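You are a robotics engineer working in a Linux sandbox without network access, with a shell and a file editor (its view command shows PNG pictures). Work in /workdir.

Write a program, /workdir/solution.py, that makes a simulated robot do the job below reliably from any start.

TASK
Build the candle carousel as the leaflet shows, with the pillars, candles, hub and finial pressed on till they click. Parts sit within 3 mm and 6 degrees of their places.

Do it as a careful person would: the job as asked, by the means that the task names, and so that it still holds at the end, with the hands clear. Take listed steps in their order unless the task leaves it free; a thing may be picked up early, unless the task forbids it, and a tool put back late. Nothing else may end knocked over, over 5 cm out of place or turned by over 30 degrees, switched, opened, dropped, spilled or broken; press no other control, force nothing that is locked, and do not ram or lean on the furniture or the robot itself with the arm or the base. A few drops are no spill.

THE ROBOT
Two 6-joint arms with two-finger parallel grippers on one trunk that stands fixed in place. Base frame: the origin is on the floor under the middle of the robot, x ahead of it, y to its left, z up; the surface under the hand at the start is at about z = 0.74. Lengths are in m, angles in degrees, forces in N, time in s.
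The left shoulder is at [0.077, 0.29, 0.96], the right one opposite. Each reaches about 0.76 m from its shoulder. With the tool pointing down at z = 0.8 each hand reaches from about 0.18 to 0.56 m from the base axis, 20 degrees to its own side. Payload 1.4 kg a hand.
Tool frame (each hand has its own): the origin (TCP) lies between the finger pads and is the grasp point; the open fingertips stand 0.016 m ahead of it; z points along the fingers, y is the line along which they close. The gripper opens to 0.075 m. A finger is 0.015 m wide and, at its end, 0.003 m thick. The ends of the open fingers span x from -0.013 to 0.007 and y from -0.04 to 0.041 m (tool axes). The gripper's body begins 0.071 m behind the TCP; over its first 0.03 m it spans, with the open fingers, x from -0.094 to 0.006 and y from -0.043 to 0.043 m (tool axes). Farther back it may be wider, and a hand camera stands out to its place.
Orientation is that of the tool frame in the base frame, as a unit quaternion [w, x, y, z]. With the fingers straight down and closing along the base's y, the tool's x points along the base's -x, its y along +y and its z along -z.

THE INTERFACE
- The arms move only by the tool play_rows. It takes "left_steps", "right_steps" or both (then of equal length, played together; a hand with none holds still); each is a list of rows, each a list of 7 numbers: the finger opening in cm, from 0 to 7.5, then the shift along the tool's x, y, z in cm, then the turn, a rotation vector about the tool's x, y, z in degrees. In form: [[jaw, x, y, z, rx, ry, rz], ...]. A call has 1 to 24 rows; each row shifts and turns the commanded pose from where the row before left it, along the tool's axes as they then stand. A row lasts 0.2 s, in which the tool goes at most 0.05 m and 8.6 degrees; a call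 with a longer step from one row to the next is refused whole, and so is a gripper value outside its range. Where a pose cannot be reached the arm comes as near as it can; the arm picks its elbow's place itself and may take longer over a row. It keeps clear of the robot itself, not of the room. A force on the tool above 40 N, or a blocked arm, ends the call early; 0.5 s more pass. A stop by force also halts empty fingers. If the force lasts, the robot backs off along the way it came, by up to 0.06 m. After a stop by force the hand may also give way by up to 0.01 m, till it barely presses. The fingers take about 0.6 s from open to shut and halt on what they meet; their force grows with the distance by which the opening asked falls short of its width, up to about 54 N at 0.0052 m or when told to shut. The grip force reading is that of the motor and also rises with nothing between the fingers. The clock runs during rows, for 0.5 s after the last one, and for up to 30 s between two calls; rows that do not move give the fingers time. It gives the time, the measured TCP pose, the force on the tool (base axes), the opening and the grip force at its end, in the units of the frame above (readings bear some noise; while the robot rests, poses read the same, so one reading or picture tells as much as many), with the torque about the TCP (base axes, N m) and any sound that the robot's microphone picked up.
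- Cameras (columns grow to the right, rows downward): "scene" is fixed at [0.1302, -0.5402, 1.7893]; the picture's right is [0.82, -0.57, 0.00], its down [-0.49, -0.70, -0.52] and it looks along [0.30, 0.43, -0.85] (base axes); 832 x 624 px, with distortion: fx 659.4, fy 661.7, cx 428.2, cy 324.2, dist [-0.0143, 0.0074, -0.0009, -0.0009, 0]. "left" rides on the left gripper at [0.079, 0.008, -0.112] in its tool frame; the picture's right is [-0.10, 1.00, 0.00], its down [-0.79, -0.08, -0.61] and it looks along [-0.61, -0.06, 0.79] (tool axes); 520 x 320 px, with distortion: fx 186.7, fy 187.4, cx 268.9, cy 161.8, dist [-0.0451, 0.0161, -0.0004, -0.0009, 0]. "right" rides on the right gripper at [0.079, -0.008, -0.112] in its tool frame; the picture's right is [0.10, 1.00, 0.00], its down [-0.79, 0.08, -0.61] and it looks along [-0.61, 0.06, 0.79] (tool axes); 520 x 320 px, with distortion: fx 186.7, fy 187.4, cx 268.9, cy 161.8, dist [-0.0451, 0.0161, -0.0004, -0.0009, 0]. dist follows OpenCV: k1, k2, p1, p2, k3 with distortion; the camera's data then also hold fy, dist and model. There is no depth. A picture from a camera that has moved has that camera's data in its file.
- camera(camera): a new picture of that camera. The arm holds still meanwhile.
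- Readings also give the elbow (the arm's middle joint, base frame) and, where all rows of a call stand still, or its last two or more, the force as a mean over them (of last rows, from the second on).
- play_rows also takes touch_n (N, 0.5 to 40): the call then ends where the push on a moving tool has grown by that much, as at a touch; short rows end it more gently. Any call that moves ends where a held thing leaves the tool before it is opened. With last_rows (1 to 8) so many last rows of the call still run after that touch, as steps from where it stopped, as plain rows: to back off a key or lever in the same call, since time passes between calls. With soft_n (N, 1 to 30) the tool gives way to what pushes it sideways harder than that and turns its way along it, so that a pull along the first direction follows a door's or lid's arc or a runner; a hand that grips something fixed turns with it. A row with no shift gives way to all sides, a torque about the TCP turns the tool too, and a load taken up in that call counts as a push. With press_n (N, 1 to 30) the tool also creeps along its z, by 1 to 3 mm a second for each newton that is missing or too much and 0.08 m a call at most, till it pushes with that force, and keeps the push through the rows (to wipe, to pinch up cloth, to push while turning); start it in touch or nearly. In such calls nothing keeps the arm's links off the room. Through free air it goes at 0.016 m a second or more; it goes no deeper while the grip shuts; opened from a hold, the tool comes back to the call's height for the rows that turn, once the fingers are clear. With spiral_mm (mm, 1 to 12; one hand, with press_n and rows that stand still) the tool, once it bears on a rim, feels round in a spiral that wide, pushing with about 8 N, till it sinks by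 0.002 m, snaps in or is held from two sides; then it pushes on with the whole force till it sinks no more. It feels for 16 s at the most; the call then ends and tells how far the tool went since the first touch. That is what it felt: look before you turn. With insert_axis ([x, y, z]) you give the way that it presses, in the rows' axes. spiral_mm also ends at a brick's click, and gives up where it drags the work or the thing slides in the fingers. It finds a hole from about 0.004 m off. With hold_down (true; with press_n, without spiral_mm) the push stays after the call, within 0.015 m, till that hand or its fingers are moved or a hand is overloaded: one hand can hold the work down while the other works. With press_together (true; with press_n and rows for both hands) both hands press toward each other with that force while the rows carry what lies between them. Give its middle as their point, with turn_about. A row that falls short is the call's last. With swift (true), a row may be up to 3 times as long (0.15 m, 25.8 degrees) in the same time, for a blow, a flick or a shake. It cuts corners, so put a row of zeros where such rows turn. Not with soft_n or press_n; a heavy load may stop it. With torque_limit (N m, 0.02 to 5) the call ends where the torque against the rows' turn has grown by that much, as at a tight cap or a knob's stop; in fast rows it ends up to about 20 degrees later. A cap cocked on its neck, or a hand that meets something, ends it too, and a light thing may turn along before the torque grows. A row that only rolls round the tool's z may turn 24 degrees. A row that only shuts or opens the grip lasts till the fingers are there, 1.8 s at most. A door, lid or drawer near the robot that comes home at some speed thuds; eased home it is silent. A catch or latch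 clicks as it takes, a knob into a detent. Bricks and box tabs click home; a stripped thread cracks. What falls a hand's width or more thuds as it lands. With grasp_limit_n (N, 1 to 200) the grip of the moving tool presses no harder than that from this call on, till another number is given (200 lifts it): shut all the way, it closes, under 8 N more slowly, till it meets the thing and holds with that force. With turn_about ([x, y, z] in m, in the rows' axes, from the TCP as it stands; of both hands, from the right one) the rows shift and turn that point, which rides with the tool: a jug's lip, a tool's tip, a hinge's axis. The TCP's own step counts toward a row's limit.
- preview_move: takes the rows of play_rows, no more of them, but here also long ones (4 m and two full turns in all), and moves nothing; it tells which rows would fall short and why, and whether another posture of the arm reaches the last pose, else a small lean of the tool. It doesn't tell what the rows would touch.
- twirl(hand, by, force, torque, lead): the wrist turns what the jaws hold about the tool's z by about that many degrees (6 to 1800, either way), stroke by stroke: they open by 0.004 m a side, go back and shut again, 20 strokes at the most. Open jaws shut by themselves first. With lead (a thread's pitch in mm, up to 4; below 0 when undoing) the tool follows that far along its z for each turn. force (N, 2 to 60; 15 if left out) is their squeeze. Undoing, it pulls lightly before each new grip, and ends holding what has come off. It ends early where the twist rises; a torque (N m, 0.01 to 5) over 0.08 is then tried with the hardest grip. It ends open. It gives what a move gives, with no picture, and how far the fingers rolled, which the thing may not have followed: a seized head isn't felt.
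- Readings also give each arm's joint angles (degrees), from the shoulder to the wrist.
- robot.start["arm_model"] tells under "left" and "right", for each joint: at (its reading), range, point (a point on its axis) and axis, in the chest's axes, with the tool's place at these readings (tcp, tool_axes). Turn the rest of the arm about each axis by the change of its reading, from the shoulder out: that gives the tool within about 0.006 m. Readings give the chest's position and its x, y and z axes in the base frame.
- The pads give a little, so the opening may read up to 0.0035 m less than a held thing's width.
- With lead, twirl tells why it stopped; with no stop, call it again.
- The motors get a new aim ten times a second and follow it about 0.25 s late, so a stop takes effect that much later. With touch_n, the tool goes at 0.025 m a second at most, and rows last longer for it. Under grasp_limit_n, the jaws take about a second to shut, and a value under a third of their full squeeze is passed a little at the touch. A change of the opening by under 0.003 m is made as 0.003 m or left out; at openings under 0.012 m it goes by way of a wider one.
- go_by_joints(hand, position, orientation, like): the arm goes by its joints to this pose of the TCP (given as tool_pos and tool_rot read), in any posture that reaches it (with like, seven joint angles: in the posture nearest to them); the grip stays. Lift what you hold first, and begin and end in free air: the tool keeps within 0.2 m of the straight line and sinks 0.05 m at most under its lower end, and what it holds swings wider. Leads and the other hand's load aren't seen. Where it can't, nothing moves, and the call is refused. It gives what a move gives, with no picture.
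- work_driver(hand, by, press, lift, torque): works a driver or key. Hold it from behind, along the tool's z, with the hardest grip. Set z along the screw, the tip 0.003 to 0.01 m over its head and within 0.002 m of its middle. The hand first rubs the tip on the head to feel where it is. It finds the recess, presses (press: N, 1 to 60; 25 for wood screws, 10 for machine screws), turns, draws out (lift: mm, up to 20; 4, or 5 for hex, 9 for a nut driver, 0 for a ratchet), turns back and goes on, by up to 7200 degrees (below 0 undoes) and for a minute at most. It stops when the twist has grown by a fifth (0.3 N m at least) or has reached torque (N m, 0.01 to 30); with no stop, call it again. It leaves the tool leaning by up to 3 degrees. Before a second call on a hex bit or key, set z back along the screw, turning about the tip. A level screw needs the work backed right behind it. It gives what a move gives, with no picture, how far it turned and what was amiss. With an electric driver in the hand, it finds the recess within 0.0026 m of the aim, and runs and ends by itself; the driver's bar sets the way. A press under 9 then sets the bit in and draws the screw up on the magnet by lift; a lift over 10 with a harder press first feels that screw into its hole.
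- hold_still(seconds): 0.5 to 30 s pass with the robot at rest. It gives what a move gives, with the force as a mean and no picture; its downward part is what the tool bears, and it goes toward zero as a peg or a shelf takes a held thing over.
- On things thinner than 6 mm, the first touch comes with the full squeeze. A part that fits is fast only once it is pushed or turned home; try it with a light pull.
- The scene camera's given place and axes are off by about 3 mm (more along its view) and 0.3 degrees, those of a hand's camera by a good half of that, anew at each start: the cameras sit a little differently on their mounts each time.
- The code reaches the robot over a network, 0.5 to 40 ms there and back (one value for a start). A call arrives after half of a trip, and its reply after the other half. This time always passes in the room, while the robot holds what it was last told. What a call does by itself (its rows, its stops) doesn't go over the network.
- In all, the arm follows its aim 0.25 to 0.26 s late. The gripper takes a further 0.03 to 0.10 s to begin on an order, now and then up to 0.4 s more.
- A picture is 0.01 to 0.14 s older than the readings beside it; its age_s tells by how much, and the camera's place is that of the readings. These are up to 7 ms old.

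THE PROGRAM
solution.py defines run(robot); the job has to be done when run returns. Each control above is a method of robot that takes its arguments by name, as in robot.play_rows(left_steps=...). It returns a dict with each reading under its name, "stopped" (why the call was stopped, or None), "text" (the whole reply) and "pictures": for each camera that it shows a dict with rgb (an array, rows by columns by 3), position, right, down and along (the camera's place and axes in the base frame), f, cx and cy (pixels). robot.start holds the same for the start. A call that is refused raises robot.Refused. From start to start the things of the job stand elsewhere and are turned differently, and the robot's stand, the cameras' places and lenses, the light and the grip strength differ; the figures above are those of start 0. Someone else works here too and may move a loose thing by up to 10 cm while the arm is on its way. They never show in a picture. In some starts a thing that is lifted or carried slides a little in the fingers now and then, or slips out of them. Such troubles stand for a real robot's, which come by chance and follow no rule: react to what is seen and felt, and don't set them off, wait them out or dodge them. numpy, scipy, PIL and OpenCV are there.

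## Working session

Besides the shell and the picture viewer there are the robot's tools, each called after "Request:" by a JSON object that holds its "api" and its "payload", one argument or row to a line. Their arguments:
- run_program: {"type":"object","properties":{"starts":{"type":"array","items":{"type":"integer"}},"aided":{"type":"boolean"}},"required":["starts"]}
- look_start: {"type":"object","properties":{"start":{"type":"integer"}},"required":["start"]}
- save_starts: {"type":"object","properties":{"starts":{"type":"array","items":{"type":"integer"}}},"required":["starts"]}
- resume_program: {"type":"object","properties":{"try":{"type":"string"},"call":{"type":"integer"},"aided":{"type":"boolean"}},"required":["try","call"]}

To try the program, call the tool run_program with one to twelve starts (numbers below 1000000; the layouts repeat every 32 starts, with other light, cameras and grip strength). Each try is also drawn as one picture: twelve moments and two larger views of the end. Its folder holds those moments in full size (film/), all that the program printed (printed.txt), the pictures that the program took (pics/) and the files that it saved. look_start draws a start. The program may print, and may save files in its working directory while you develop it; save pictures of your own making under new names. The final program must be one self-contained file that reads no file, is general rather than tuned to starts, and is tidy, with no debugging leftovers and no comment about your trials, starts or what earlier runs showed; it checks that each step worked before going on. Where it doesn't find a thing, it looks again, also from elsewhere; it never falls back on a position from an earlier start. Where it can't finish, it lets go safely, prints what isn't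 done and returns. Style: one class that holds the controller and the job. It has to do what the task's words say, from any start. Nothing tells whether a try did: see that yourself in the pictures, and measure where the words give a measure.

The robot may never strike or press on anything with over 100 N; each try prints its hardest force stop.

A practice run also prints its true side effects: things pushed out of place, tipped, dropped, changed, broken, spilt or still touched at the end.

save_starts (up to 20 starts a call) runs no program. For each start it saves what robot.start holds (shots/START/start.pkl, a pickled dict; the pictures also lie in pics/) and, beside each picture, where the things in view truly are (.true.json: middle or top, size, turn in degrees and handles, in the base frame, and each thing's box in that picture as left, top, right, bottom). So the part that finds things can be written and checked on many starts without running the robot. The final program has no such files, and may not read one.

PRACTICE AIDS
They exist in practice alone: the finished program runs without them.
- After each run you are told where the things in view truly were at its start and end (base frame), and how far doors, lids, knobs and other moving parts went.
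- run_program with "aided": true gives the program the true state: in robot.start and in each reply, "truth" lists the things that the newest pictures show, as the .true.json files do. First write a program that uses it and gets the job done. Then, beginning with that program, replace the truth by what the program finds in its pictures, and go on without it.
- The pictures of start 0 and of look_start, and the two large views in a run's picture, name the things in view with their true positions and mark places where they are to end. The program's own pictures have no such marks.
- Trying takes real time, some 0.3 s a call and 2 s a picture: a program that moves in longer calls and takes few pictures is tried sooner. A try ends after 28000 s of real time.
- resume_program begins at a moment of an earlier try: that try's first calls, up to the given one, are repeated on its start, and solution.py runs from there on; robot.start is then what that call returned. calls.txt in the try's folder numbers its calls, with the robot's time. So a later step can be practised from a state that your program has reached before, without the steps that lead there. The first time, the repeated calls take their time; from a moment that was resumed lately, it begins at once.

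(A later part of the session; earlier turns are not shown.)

```bash
cd /workdir; cp -r src src_v49; ls; wc -l src/*.py; cat lg.sh; cat dev.py
```

```text
RESUME
__pycache__
build.py
calib0.pkl
calib1.pkl
collect.py
colours.py
data
dev.py
devshapes.py
ed.py
exp.py
exp_drag.py
exp_pinch.py
exp_press.py
exp_trunk.py
exp_walk.py
explib.py
job.py
kin.py
lg.sh
mkworld.py
mock.py
mont.py
moves.py
old
params.json
pics
play.pkl
probe.pkl
probe2.pkl
prof.py
rect.py
runs
shapefit.py
shots
show.py
sol_dev.py
solution.py
src
src_v41
src_v43
src_v46
src_v49
start0
t3.py
t4.py
t5.py
t6.py
t7.py
t8.py
t9.py
t_at.py
t_ck.py
t_cov.py
t_det.py
t_drag.py
t_dz.py
t_far.py
t_h.py
t_k.py
t_mock.py
t_pick.py
t_pick2.py
t_pl.py
t_plan.py
t_press.py
t_rep.py
t_risk.py
t_rod.py
t_rp.py
t_rt.py
t_trunk.py
t_view.py
t_walk.py
t_walk2.py
t_walk3.py
t_walk4.py
t_why.py
topview.py
trunk.pkl
v
world0.pkl
    97 src/a2_kinematics.py
   114 src/a_geometry.py
    53 src/b2_parts.py
   158 src/b_shapes.py
   117 src/c_camera.py
   188 src/d2_detect.py
   148 src/d_fit.py
   158 src/e2_grips.py
   142 src/e_body.py
   338 src/f_control.py
   221 src/g_find.py
   230 src/h_plan.py
   466 src/i_job.py
  2430 total
#!/bin/bash
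# lg.sh RUN[.START] pattern [from] [count] [width]
r=${1%%.*}; s='*'; [[ $1 == *.* ]] && s=${1##*.}
f=$(ls -d /workdir/runs/$(printf %03d $r)_start$s | head -1)/log.txt
grep -n -E "$2" $f | sed 's/  */ /g; s/\[ /[/g' | tail -n +${3:-1} | head -${4:-60} | cut -c1-${5:-170}
"""development helpers: logging subclass, overlays"""
import sys,os,time,pickle; sys.path.insert(0,'/workdir')
from job import *
np.set_printoptions(precision=1,suppress=True,linewidth=190)
def draw(view,things,scale=2,crop=None,only=None,col=(0,255,255)):
    im=cv2.resize(np.clip(view.image[...,::-1],0,255).astype(np.uint8),None,fx=scale,fy=scale,interpolation=cv2.INTER_CUBIC)
    eye=view.T[:3,3]; solids=[(t.shape,t.T) for t in things]
    for t,(sh,T) in zip(things,solids):
        if only is not None and t not in only: continue
        p,_=outline_points(sh,apply(inv(T),eye)); p=apply(T,p)
        uv=project(view,p); ok=in_picture(view,uv)
        if not ok.any(): continue
        p=p[ok];uv=uv[ok]
        dep=cast(solids,eye,unit(p-eye))[0]
        for u in uv[dep>np.linalg.norm(p-eye,axis=1)-1e-3]:
            x,y=np.round((u+0.5)*scale-0.5).astype(int); im[y:y+1+(scale>4),x:x+1+(scale>4)]=col
    if crop is not None:
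        x,y,w=crop; pad=int(w*scale)+2
        im=cv2.copyMakeBorder(im,pad,pad,pad,pad,0); x0=int((np.clip(x,0,view.image.shape[1])-w/2)*scale)+pad;y0=int((np.clip(y,0,view.image.shape[0])-w/2)*scale)+pad
        im=im[y0:y0+int(w*scale),x0:x0+int(w*scale)]
    return im
def tile(ims,cols,out='/workdir/v/m.png'):
    h=max(i.shape[0] for i in ims);w=max(i.shape[1] for i in ims);rows=(len(ims)+cols-1)//cols
    M=np.zeros((rows*h,cols*w,3),np.uint8)
    for k,i in enumerate(ims): M[k//cols*h:k//cols*h+i.shape[0],k%cols*w:k%cols*w+i.shape[1]]=i
    cv2.imwrite(out,M)
def extra(r):
    std=('t:','left_','right_','chest','left joints','right joints')
    return ' | '.join(l for l in r['text'].split('\n') if l and not l.startswith(std) and (not l.startswith('stops so') or r['stopped']))
def mm(d): return np.r_[d[:3]/MM,d[3:]/DEG]
class Counted:
    def __init__(s,r): s.r=r; s.calls=0; s.start=r.start; s.Refused=r.Refused; s.spent=0
    def __getattr__(s,n):
        f=getattr(s.r,n)
        def g(*a,**k):
            s.calls+=1; t=time.time()
            try:
                s.last=f(*a,**k); return s.last
            finally: s.spent+=time.time()-t
        return g
class _P(pickle.Pickler):
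    def persistent_id(s,o):
        if isinstance(o,Shape):
            for k,v in _shapes().items():
                if v is o: return k
class _U(pickle.Unpickler):
    def persistent_load(s,k): return _shapes()[k]
def _shapes(): return {**SHAPES,'f0':FINGER_SHAPES[0],'f1':FINGER_SHAPES[1],'palm':PALM_SHAPE}
class Halt(Exception): pass
MAXTROUBLE,MAXREAL,STOPAT=12,3300,()
class Dev(Carousel):
    def checkpoint(s,name):
        d={k:v for k,v in s.__dict__.items() if k not in('robot','f','last','survey','tried')}; d['tried']=[]; d['calls']=s.robot.calls
        _P(open(f'{name}.ck','wb')).dump(d); s.p('CHECKPOINT',name,'call',s.robot.calls,'real %.0f robot %.0f'%(time.time()-s.t0,s.robot.spent))
    @classmethod
    def restore(c,robot,path):
        s=c.__new__(c); s.__dict__.update(_U(open(path,'rb')).load()); s.robot=Counted(robot); s.robot.calls=s.calls; s.troubles=0; s.__dict__.setdefault('setbacks',0)
        if 'pressings' not in s.__dict__:
            s.pressings={t:(.1 if t.kind=='pillar' else 1.5) for t in s.kit if t.seat}
            for k,(h,ps,dp,f) in SEATS.items():
                for p,at in zip(s.seats[k],ps): p.at,p.depth,p.force=at,dp,f; p.__dict__.pop('clicks',None)
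        s.__dict__.setdefault('snaps',s.__dict__.get('clicks',0)); s.__dict__.setdefault('pops',0); s.__dict__.setdefault('served',set()); s.__dict__.setdefault('patience',15)
        for a in s.arms: a.force=np.zeros(3)
        for k,v in dict(restless=set(),homes=set(),attempt=pose(),failures=[]).items(): s.__dict__.setdefault(k,v)
        for k,(h,ps,dp,f) in SEATS.items():
            for p,at in zip(s.seats[k],ps): p.at,p.depth,p.force=at,dp,f
        s.f=open('log.txt','w'); s.t0=time.time(); os.makedirs('looks',exist_ok=True)
        seen=set()
        def walk(o):
            if id(o) in seen: return
            seen.add(id(o))
            if isinstance(o,Frame) and len(o.rows): o.error=s.state[o.rows[0]:o.rows[-1]+1]
            if isinstance(o,(list,tuple,set)): [walk(x) for x in o]
            elif isinstance(o,dict): [walk(x) for x in list(o.values())+list(o)]
            elif hasattr(o,'__dataclass_fields__') and not isinstance(o,Shape): [walk(x) for x in vars(o).values()]
        walk([v for k,v in s.__dict__.items() if k not in('robot','f')])
        if int(os.path.basename(os.path.dirname(path))[:3])<27:
            for a in s.arms:
                for j in ((0,5) if a.name=='left' else (4,)):
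                    k=a.hand.rows[j]; s.state[k]*=-1; s.covariance[k]*=-1; s.covariance[:,k]*=-1
                a.hand.basis=error_basis(a,a.joints)
        return s
    verbose=True
    def __init__(s,robot):
        s.f=open('log.txt','w'); s.n=0; s.t0=time.time(); s.t=0; os.makedirs('looks',exist_ok=True)
        super().__init__(Counted(robot))
    def note(s,*a):
        if a[0]=='STEP':
            s.f.write('\n'); s.checkpoint('c%d'%s.robot.calls); s.tried=[]
        s.p('  ',*a)
        s.troubles=getattr(s,'troubles',0)+(a[0] in('TROUBLE','REPRESS'))
        if s.troubles>MAXTROUBLE or time.time()-s.t0>MAXREAL or a[0]=='STEP' and a[1] in STOPAT or os.path.exists('/workdir/STOP'): raise Halt(a)
    def p(s,*a): print(f'[{s.t:.0f}]',*a,file=s.f,flush=True)
    def play(s,arm,targets,**o):
        try: ok=super().play(arm,targets,**o); r=s.robot.last
        except Trouble:
            r=s.robot.last; s.p('HELD UP',r['stopped'],extra(r),arm.hand.T[:3,3]/MM,r[arm.name+'_ft_force']); raise
        s.t=r['t']; s.last=r
        pickle.dump((arm.name,arm.foot,arm.command,arm.hand.anchor,arm.hand.T,r[arm.name+'_ft_force'],r[arm.name+'_ft_torque'],r['t'],bool(o)),open('plays.pkl','ab'))
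        if s.verbose or extra(r): s.p(' play',arm.name[0],len(targets),o or '','at',arm.hand.T[:3,3]/MM,'w',round(arm.opening/MM,1),extra(r)[:200])
        return ok
    def picture(s,arm=None):
        v=super().picture(arm); s.n+=1; v.cache['n']=s.n; return v
    def snap(s,v,tag=''):
        th=s.things+s.robot_parts
        pickle.dump(dict(image=np.clip(v.image,0,255).astype(np.uint8),K=v.K,dist=v.dist,T=v.T,tag=tag,things=[(t.kind,t.T) for t in th],hands=[a.hand.T for a in s.arms]),open(f'looks/{v.cache["n"]:03d}.pkl','wb'))
    def align(s,v):
        arm=next((a for a in s.arms if a.camera is v.camera),None); before=arm.hand.T if arm else s.scene.T; t=time.time()
        super().align(v); f=v.cache['found']
        s.p('LOOK',v.cache['n'],arm.name if arm else 'scene','moved',mm(gap(before,arm.hand.T if arm else s.scene.T)),'%.2fs'%(time.time()-t),' '.join('%s %.2f/%d'%(o.thing.kind[:4],*agreement([o])) for o in f if len(o.points)>15 and (agreement([o])[0]<.55 or arm and o.thing is arm.load)))
        s.snap(v); return v
def load_look(path):
    d=pickle.load(open(path,'rb')); v=View(d['image'].astype(np.float32),d['K'],d['dist'],Frame(d['T'])); th=[];k=0
    for kind,T in d['things']:
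        sh=FINGER_SHAPES[k%2] if kind=='finger' else PALM_SHAPE if kind=='palm' else SHAPES[kind]; k+=kind=='finger'
        th.append(Frame(T,None,kind,sh))
    return v,th,d
```

```bash
cd /workdir; cat src/i_job.py
```

```text
    # ------------------------------------------------------------ handling

    def engage(self, arm, jaw):
        """Get the other arm out of the way and choose this one's opening."""
        self.park(self.other(arm))
        arm.jaw = jaw

    def close_in(self, move, jaw):
        """Bring the open jaws close to a part and look at it, following it if it has moved."""
        arm, part = move.arm, move.part
        self.engage(arm, jaw)
        for _ in range(2):
            expected = part.T
            self.travel(arm, backed(expected @ move.hold))
            view = self.look(arm)
            self.review(view, part if part.kind in self.fallen else None)
            self.note("confirm", part.kind, "%.2f/%d" % agreement(view.cache["found"], part), part in self.things, gap(expected, part.T)[:3] / MM, gap(expected, part.T)[3:] / DEG)
            if part not in self.things or np.isinf(self.rate(arm, part.T @ move.hold, jaw, self.solids(part), ease=1)):
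                raise Trouble(f"the {part.kind} lies otherwise than expected")
            if alike(part.kind, expected, part.T):
                break

    def lose(self, part):
        """Forget where a part is, so that it is looked for anew, lying in any way."""
        self.assume(part, part.T, None, FIRM)
        self.things = [thing for thing in self.things if thing is not part]
        self.fallen.add(part.kind)
        part.seat = None

    def grasp(self, move):
        """Shut the jaws on a part, if it lies as the move expects: gently at first, and hard once it is off its support."""
        arm, part, grip, jaw = move.arm, move.part, move.grip, move.grip.opening or JAWS[move.part.kind]
        self.attempt = part.T @ move.hold
        self.close_in(move, jaw)
        self.glide(arm, part.T @ move.hold, 0.008)
        view = self.look(arm)
        self.note("near", "%.2f/%d" % agreement(view.cache["found"], part))
        self.settle(arm, part.T @ move.hold, 1 * MM, 1.2 * MM)
        if np.linalg.norm(gap(arm.hand.T, part.T @ move.hold)[:3]) > 4 * MM:
            self.note("kept", gap(arm.hand.T, part.T @ move.hold)[:3] / MM, arm.force)
            self.glide(arm, backed(arm.hand.T))
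            raise Trouble(f"something keeps the jaws from the {part.kind}")
        point = apply(move.hold @ inv(grip.hold), grip.point)
        held = inv(arm.hand.T) @ part.T @ grip.hold @ inv((grip.becomes or grip).hold)
        if grip.becomes or grip.askew:
            self.set_jaw(arm, 0, grasp_limit_n=GENTLE)
            self.note("gentle", round(arm.opening / MM, 1))
            self.play(arm, [raised(arm.command, 8 * MM)], firm=True)
        self.set_jaw(arm, 0, grasp_limit_n=200)
        self.note("shut", round(arm.opening / MM, 1), round((grip.width or 0) / MM, 1), gap(part.T @ move.hold, arm.hand.T)[:3] / MM)
        if arm.opening < EMPTY or grip.width and abs(arm.opening + PAD_GIVE - grip.width) > (3.5 + 1.5 * grip.askew) * MM:
            self.let_go(arm, jaw)
            if not part.seat:
                self.lose(part)
            raise Trouble(f"the jaws missed the {part.kind}")
        axis = long_axis(part.kind, held)
        R = swing(unit(Y - axis * axis[1]), Y) @ held[:3, :3]
        if part.kind == "vane" and arm.opening < SQUARE:
            face = R[:, np.abs(R[1]).argmax()]
            R = swing(face * np.sign(face[1]), Y) @ R
        doubt = IN_HAND * (1 + grip.askew) + (part.kind == "yoke") * np.r_[0, 0, 0, 3 * DEG * np.abs(R[:, 2])]
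        doubt += spread(1, 6) * (grip.width is None)
        self.assume(part, arm.hand.T @ pose(apply(held, point) * (1, 0, 1) - R @ point, R), arm.hand, doubt, point)
        arm.load = part

    def let_go(self, arm, jaw):
        arm.load = None
        self.set_jaw(arm, jaw)
        self.glide(arm, backed(arm.hand.T))

    def check_load(self, arm, view):
        """Find what the hand holds anew if a picture shows that it has slid. Tells whether it has stayed put."""
        part, before, doubt = arm.load, arm.load.local, self.doubt(arm.load)
        self.check_built(self.align(view))
        self.note("load", "%.2f/%d" % agreement(view.cache["found"], part))
        if not shows(view, part, 0.5):
            slides = self.rng.normal(size=(4000, 6)) * np.maximum(SLIDE, 2 * doubt) * self.rng.uniform(0.2, 1, (4000, 1))
            hits, best = math.prod(agreement(view.cache["found"], part)), None
            self.things.remove(part)
            canvas = make_canvas(view, self.things + self.robot_parts, self.table)
            self.probe.kind, self.probe.shape = part.kind, part.shape
            sightings = [self.sight(canvas, part.T @ spin(turn * DEG), arm.hand, 0)
                         for turn in ((0, -8, 8, -16, 16) if part.kind == "yoke" else (0,))]
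            sightings.append(self.best_sighting(canvas, arm.hand.T @ nudged(pose(), slides) @ before, arm.hand, 0))
            self.things.append(part)
            self.note("SLID?", "%.0f" % hits, *["%.2f/%.0f" % (one.share, one.hits) for one in sightings])
            for sighting in sightings:
                if sighting.share > 0.55 and sighting.hits > 1.2 * hits + 4:
                    hits, best = sighting.hits, nearest_turn(sighting.T, part.T, SYMMETRY.get(part.kind))
            if best is not None:
                self.assume(part, best, arm.hand, IN_HAND, apply(inv(best), arm.hand.T[:3, 3]))
                self.align(view)
                self.note("SLID", gap(before, part.local)[:3] / MM, gap(before, part.local)[3:] / DEG)
        change = gap(before, part.local)
        return np.linalg.norm(change[:3]) < 4 * MM and np.linalg.norm(change[3:]) < 5 * DEG

    def carrying(self, arm, T, near):
        """The tool's pose, close to `near`, that gives the load pose T or one that is as good."""
        return nearest_turn(T, near @ arm.load.local, KEYED.get(arm.load.kind)) @ inv(arm.load.local)

    def bear(self, arm, tool, force):
        """The command that presses the load down with this force while the tool is at that pose."""
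        return straining(arm, tool, apply(tool, arm.load.local[:3, 3]), force)

    def descend(self, arm, tool, depth):
        """Lower the load in small steps to so far past the pose of its first touch. Returns how deep it got.

        Above the mouth the steps centre the load; below it they bear down a notch harder whenever it sticks.
        """
        tip, notch = apply(arm.load.local, TIPS.get(arm.load.kind, np.zeros(3))), 3.5 * MM / softness(arm, arm.joints)
        lag, centring, sinking, force, height = gap(arm.hand.anchor, arm.command)[:3], np.zeros(3), 0.0, 0.0, np.inf
        trace = []
        for count in range(28):
            miss = apply(arm.hand.T, tip) - apply(tool, tip)
            sank, height, aside = height - miss[2], miss[2], miss * (1, 1, 0)
            stuck, astray = sank < 0.6 * MM, aside - within(aside, 1.2 * MM)
            trace.append("%.1f,%.1f,%.1f/%.1f" % (*(miss / MM), force))
            if height < -depth or stuck and (force > 2.7 or height < min(2 * MM - depth, -SUNK)):
                break
            if height > 3.5 * MM and count > 13:
                self.note("way", *trace)
                raise Trouble(f"something is in the way of the {arm.load.kind}")
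            step = 3.5 * MM if 3 * MM - depth < height < -4 * MM or height > 9 * MM else 2 * MM
            if height > 2.5 * MM:
                waiting = np.linalg.norm(aside) > 1.2 * MM and height < 6 * MM and count < 10
                centring = within(centring - 0.7 * aside, 10 * MM)
                sinking = min(sinking + (stuck and not waiting) * 1.5 * MM, 9 * MM)
                step = 0 if waiting else step - min(np.linalg.norm(aside) / 2, 1 * MM)
            else:
                centring = within(centring - 0.6 * astray, 10 * MM)
                force = force + notch if stuck else force / 2 if sank > 1.2 * MM else force
            goal = pose(lag + centring - sinking * Z) @ self.bear(arm, raised(tool, height - step), force)
            if not self.play(arm, line(arm.command, goal, 0.008)):
                raise Trouble(f"the {arm.name} arm falls short")
        self.note("down", len(trace), *[t for t in trace if float(t.split(",")[2].split("/")[0]) < 3.5])
        return -height

    def enter(self, arm, mouth, near, depth, dabs):
        """Bring the load to the pose at which it first touches, and dab about there till it sinks in."""
        expected, host = mouth.T, mouth.host
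        for count, aim in enumerate(SEARCH[:dabs]):
            self.glide(arm, self.carrying(arm, raised(mouth.T, 13 * MM), near), 0.006)
            if count % 3 == 1:
                self.review(self.look())
            view = self.picture(arm)
            if count and host in self.rotor() and arm.load.kind in POKES:
                self.find_spin(view, self.first("turntable"), math.pi / len(SYMMETRY[host.kind]), 5)
            self.check_load(arm, view)
            if not self.stays(mouth, expected, 12 * MM):
                raise Trouble(f"the place for the {arm.load.kind} has moved")
            tool = pose(aim) @ self.carrying(arm, mouth.T, near)
            if self.descend(arm, tool, depth) > SUNK:
                return
            self.pull(arm, raised(tool, 16 * MM))
            self.jostle(host)
            self.loosen(arm.load, IN_HAND / 2)
        raise Trouble(f"the {arm.load.kind} would not go in")

    def stays(self, place, T, tolerance):
        """Whether a place is still about there."""
        return (place.host is None or place.host in self.things) and np.linalg.norm(gap(place.T, T)[:3]) < tolerance

    def pull(self, arm, tool):
        """Raise the load to this pose of the tool against friction."""
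        for force in (0.7, 1.5, 3):
            self.play(arm, line(arm.command, self.bear(arm, tool, -force), 0.015))
            if arm.hand.T[2, 3] > tool[2, 3] - 1.5 * MM:
                break

    def jostle(self, thing):
        """Allow for what a touch does to the thing and to those that bear it."""
        while thing is not None:
            self.loosen(thing, PLAY.get(thing.kind, FIRM) if thing.play is None else thing.play)
            thing = thing.parent

    def push_home(self, arm, place, near, forces):
        """Press the load straight down onto its seat with these forces. Tells whether it has clicked."""
        offset = arm.load.T[:3, 3] - place.T[:3, 3]
        point = place.T[:3, 3] + within(offset * (1, 1, 0), 1 * MM) + offset * Z
        upright = self.carrying(arm, pose(point, place.T[:3, :3]), near)
        self.note("home", offset / MM, gap(upright, arm.hand.T)[3:] / DEG, "soft %.1f" % (softness(arm, arm.joints) / MM))
        clicked = self.press(arm, upright, point, forces)
        self.jostle(place.host)
        return clicked and place.clicks

    def press(self, arm, tool, point, forces):
        """Bear down at a point with one force after the other, till a click is heard. Tells whether it is."""
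        snaps = self.snaps
        for force in np.minimum(forces, min(28, MOST_LEAD / softness(arm, arm.joints))):
            up, down = (np.linspace(1, force, min(most, round(force / step) + 2))[1:] for most, step in ((14, 1.5), (9, 2.5)))
            self.play(arm, list(straining(arm, tool, point, np.r_[up, force, force, down[-2::-1], 0.5])), firm=True)
            self.note("push", round(force, 1), gap(tool, arm.hand.T)[:3] / MM, self.snaps - snaps)
            if self.snaps > snaps:
                return True
        return False

    def pin(self, part, place):
        """Take a part to stand on the axis of its place; its height stays to be measured."""
        seen = inv(place.T) @ part.T
        play = PLAY.get(part.kind, FIRM) if part.play is None else part.play
        self.assume(part, raised(nearest_turn(place.T, part.T, KEYED.get(part.kind)), seen[2, 3]), place.host,
                    np.maximum(play, spread(0, 0, 1.5, 2)), TIPS.get(part.kind, np.zeros(3)))

    def release(self, arm, place, clicked):
        """Let go of the load, and count it as built in if it has clicked or is seen to stand in a seat."""
        part, seating = arm.load, place in self.seats[arm.load.kind]
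        if place.host is None:
            self.suppose(part, nearest_turn(place.T, part.T, KEYED.get(part.kind)))
            self.restless.add(part)
        else:
            self.pin(part, place)
        if place in self.seats["yoke"]:
            self.first("turntable").play = GUIDED
            self.pin(self.first("turntable"), self.seats["turntable"][0])
        self.let_go(arm, arm.opening + JAW_PLAY)
        view = self.picture(arm)
        if place in self.seats["turntable"] + self.seats["hub"]:
            self.find_spin(view, part, math.pi / len(SYMMETRY[part.kind]))
        if place.host is not None and place.height(part) > PROUD:
            self.note("high", round(place.height(part) / MM, 1))
            self.pick(view, part, pose(np.outer(np.linspace(-place.height(part), 0, 5), Z)) @ part.anchor)
        self.align(view)
        self.note("RELEASED", part.kind, "%.2f/%d" % agreement(view.cache["found"], part), (inv(place.T) @ part.T)[:3, 3] / MM, "tilt %.1f" % (tilt_of(inv(place.T) @ part.T) / DEG))
        highest = place.depth - 3 * MM if self.pressings.get(part, 0) < 2 else 3 * MM
        part.seat = place if seating and (clicked or shows(view, part, 0.3) and place.height(part) < highest) else None
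        if seating:
            self.served.add(place)
        if part.seat and part not in self.pressings:
            sure = clicked and place.height(part) < 1.6 * MM
            self.pressings[part], self.setbacks, self.failures = (0.1 if part.kind == "pillar" else 1.5) * sure, 0, []
        if not part.seat and not shows(view, part, 0.3):
            self.lose(part)
        self.review(view)

    def deliver(self, arm, wish=None):
        """Put the load at the place wished for, or else wherever it can be gripped anew."""
        for _ in range(4):
            place, near = self.destination(arm, wish)
            self.attempt = near
            mouths = [Place(place.host, raised(place.at, place.depth))]
            if place in self.seats["yoke"]:
                rod = self.first("turntable")
                mouths.insert(0, Place(rod, inv(rod.T) @ pose(apply(rod.T, ROD_TOP), place.T[:3, :3])))
            expected = mouths[0].T
            self.travel(arm, self.carrying(arm, raised(expected, 25 * MM), near))
            self.loosen(arm.load, IN_HAND)
            steady = self.check_load(arm, self.picture(arm))
            self.review(self.look())
            if steady and self.stays(mouths[0], expected, 8 * MM):
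                break
        clicked = False
        if place.host is None:
            self.glide(arm, self.carrying(arm, raised(place.T, 4 * MM), near), 0.006)
            self.play(arm, line(arm.command, self.bear(arm, self.carrying(arm, place.T, near), 1), 0.003))
        else:
            for mouth in mouths:
                self.enter(arm, mouth, near, place.depth - 2.7 * MM, 12 if place in self.seats[arm.load.kind] else 6)
            clicked = self.push_home(arm, place, near, place.forces)
        self.release(arm, place, clicked)

    def lift(self, arm, sure):
        """Raise the load off the table. Unless the jaws' gap has made sure what it is, a picture has to."""
        part, start = arm.load, arm.hand.T
        self.glide(arm, raised(start, HOVER if sure else HOVER / 2), 0.008)
        view = self.picture(arm)
        self.check_load(arm, view)
        if not sure and not shows(view, part, 0.35):
            self.glide(arm, raised(start, -6 * MM), 0.005)
            self.let_go(arm, arm.opening + JAW_PLAY)
            self.lose(part)
            raise Trouble(f"the jaws do not seem to hold the {part.kind}")

    def draw_out(self, arm, holder):
        """Rock the load up out of its hole, and see that it has not wedged there and taken the holder along."""
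        part, start, beat = arm.load, arm.hand.T, np.arange(1, 25)
        upright = pose(part.T[:3, 3], swing(part.T[:3, 2], Z) @ part.T[:3, :3])
        for rock in (1.2 * DEG, 2.5 * DEG, 4 * DEG):
            rocking = rock * np.c_[np.cos(beat), np.sin(beat)] * np.minimum(np.minimum(beat, 24 - beat) / 3, 1)[:, None]
            tools = nudged(upright, np.c_[np.outer(beat * 0.8 * MM, Z), rocking, 0 * beat]) @ inv(part.local)
            self.play(arm, [self.bear(arm, tool, -1) for tool in tools])
            self.jostle(holder)
            view = self.look(arm)
            share, count = agreement(view.cache["found"], *self.riders(holder))
            self.note("DRAWN", holder.kind, "%.2f/%d" % (share, count), gap(start, arm.hand.T)[:3] / MM, gap(tools[-1], arm.hand.T)[3:] / DEG)
            if share > 0.3 or count < 25:
                return
            self.glide(arm, start, 0.005)
        self.suppose(part, part.T, holder)
        self.let_go(arm, JAWS[part.kind])
        raise Trouble(f"the {part.kind} sticks in the {holder.kind}")

    def carry(self, move):
        """Take a part to the place that a move names."""
        self.note("MOVE", move.part.kind, move.arm.name, "cost %.1f" % move.cost, "from", move.part.T[:3, 3] / MM, "to", move.place.host.kind if move.place.host else "table", move.place.T[:3, 3] / MM, "grip", move.grip.point / MM, move.grip.hold[:3, 2].round(2), "askew" * move.grip.askew, "turns" * bool(move.grip.becomes), move.grip.opening or "", move.grip.hold[:3, 1].round(2))
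        arm, holder = move.arm, move.part.parent
        self.pressings.pop(move.part, None)
        self.grasp(move)
        arm.wish = move.place
        if holder is None:
            self.lift(arm, move.grip.width is not None)
        else:
            self.draw_out(arm, holder)
            self.glide(arm, raised(arm.hand.T, HOVER - 10 * MM), 0.008)
        self.deliver(arm, move.place)

    def turn_rotor(self, kind, turn):
        """Push one of the rotor's trees or vanes along with a fingertip."""
        move, rotor = self.plan_poke(kind, turn), self.first("turntable")
        self.note("POKE", kind, round(turn / DEG), "cost %.1f" % move.cost)
        if move.arm is None:
            raise Trouble("the rotor cannot be turned")
        arm, (lead, touch) = move.arm, np.copysign(POKES[kind][2:], turn)
        offset, self.attempt = move.hold[:3, 3] - self.poke_point(move.part, -lead), move.hold
        self.engage(arm, 0)
        self.travel(arm, raised(move.hold, HOVER))
        self.look(arm)
        angles = np.r_[np.linspace(-lead, turn - touch, math.ceil(abs(turn + lead) / (5 * DEG))), turn - 0.8 * lead]
        tools = pose(offset + [self.poke_point(move.part, angle) for angle in angles], move.hold[:3, :3])
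        self.glide(arm, tools[0], 0.008)
        self.settle(arm, tools[0], 2 * MM, 2 * MM)
        self.play(arm, list(reading_for(arm, tools)))
        self.glide(arm, raised(arm.hand.T, HOVER))
        rotor.anchor = rotor.anchor @ spin(turn)
        view = self.picture(arm)
        self.find_spin(view, rotor, 21 * DEG)
        self.align(view)

    # ------------------------------------------------------------ the job

    def built(self):
        return [thing for thing in self.things if thing.seat]

    def unclicked(self):
        """How many more of the built-in parts have to be heard to click."""
        return sum(part.seat.clicks for part in self.built()) - self.snaps + self.pops

    def amiss(self):
        """The built-in part that is likeliest not to be home, if one is heard or seen not to be."""
        if self.unclicked() > 0:
            parts = [part for part in self.built() if part.seat.clicks]
        else:
            parts = [part for part in self.built()
                     if not part.seat.clicks and part.seat.height(part) > PROUD and self.pressings.get(part, 0) < 2]
        return min(parts, key=lambda part: self.pressings.get(part, 0)) if parts and self.patience else None

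    def press_again(self, part):
        """Press once more on a built-in part."""
        self.note("REPRESS", part.kind, part.T[:3, 3] / MM, self.snaps, self.pops, self.unclicked(), round(part.seat.height(part) / MM, 1))
        self.pressings[part], self.patience = self.pressings.get(part, 0) + 1, self.patience - 1
        if part.kind == "pillar" and self.first("yoke").seat:
            return self.press_through_yoke(part)
        seat, start = part.seat, self.station(part, replace(part.seat, at=part.local))
        move = self.cheapest(part, start, [start], [0])
        if move.arm:
            self.grasp(move)
            self.push_home(move.arm, seat, move.arm.hand.T, seat.forces[1:] if seat.clicks else [seat.force + 2])
            self.release(move.arm, seat, seat.clicks)

    def press_through_yoke(self, pillar):
        """Press a pillar home with a fingertip on the yoke's arm above it."""
        base = self.first("base")
        point = apply(base.T, pillar.seat.at[:3, 3] * (0.92, 0.92, 0) + YOKE_TOP * Z)
        turns = sorted(wrap(ALL_ROUND), key=abs) if len(self.vacant("vane")) < 6 else [0]
        move = next((replace(move, turn=turn) for turn in turns
                     if (move := self.stroke([(point + 2 * MM * Z, self.solids(turn=turn))])).cost < np.inf), None)
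        if move is None:
            raise Trouble("no finger gets at the yoke")
        if move.turn:
            self.pressings[pillar] -= 0.7
            return self.turn_rotor("vane", np.clip(move.turn, -POKE, POKE))
        self.attempt = move.hold
        self.engage(move.arm, 0)
        self.travel(move.arm, backed(move.hold))
        self.look(move.arm)
        move.hold[:3, 3] += apply(base.T, pillar.seat.at[:3, 3] * (0.92, 0.92, 0) + YOKE_TOP * Z) - point
        self.glide(move.arm, raised(move.hold, 3 * MM), 0.008)
        self.settle(move.arm, raised(move.hold, 2 * MM), 1.5 * MM, 2 * MM)
        self.press(move.arm, raised(move.arm.hand.T, -3 * MM), point, pillar.seat.force + np.array([2, 7]))
        self.glide(move.arm, backed(raised(move.hold, 6 * MM)), 0.008)
        self.jostle(self.first("yoke"))

    def advance(self, kind):
        """Do the next thing toward seating a part of this kind."""
        parts = [thing for thing in self.loose() if thing.kind == kind]
        if self.first("base") not in self.things:
            return self.search("base", 10)
        if not parts:
            return self.search(kind, 10)
        move = kind in ("turntable", "pillar", "yoke") and self.clearing(kind == "yoke") or self.choose(parts)
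        if move.part is None:
            part = parts[self.rng.integers(len(parts))]
            move = self.plan_pinch(part, self.solids(part))
        if move.part is None:
            self.lose(part)
            self.search(kind, 1)
            raise Trouble(f"the hands cannot get at the {kind}")
        if move.turn:
            self.turn_rotor(POKED[kind], np.clip(move.turn, -POKE, POKE))
        else:
            self.carry(move)

    def inspect(self):
        """Look the carousel over from both sides."""
        middle = apply(self.first("base").T, 0.14 * Z)
        for part in self.built():
            self.loosen(part, spread(0, 0, 0.7, 0))
        for arm in self.arms:
            self.engage(arm, WIDE)
            self.travel(arm, self.vantage(arm, middle, 0.3, 0.88, unit((middle - arm.foot) * (1, 1, 0))))
            self.review(self.look(arm))
        self.note("INSPECT", *["%s %.1f" % (part.kind[:3], part.seat.height(part) / MM) for part in self.built()])

    def empty_hands(self):
        """Set down whatever a setback has left in a hand."""
        for arm in self.arms:
            if arm.load and arm.opening < EMPTY:
                self.lose(arm.load)
                arm.load = None
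            elif arm.load and arm.load.seat:
                self.release(arm, arm.load.seat, True)
            elif arm.load:
                wish, arm.wish = arm.wish, None
                self.glide(arm, raised(arm.hand.T, HOVER), 0.008, firm=True)
                self.check_load(arm, self.picture(arm))
                self.deliver(arm, wish)

    def next_kind(self):
        return next((kind for kind in SEATS if self.vacant(kind)), None)

    def build(self):
        """Take one step after the other, each after a new look, till a last look finds all in place."""
        self.survey()
        self.setbacks, inspected = 0, False
        for _ in range(200):
            self.note("STEP", self.next_kind())
            try:
                self.empty_hands()
                calming = min([Move()] + [self.plan_pinch(vane, self.solids(vane)) for vane in self.creeping()])
                part, kind = self.amiss(), self.next_kind()
                if calming.part:
                    self.carry(calming)
                elif part or kind:
                    inspected = False
                    self.press_again(part) if part else self.advance(kind)
                elif inspected:
                    return
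                else:
                    inspected = True
                    self.inspect()
            except Trouble as trouble:
                self.note("TROUBLE", trouble)
                self.setbacks += 1
                self.failures.append(self.attempt)
                print("Setback:", trouble)
            if self.setbacks > 10:
                return

    def run(self):
        for step in (self.build, self.empty_hands, self.empty_hands, *(functools.partial(self.park, arm) for arm in self.arms)):
            try:
                step()
            except Trouble as trouble:
                print("Setback:", trouble)
        left = [f"{len(self.vacant(kind))} x {kind} not built in" for kind in SEATS if self.vacant(kind)]
        left += [f"{self.unclicked()} not heard to click"] * (self.unclicked() > 0)
        print("Not done: " + ", ".join(left) if left else "All parts are built in.")
```

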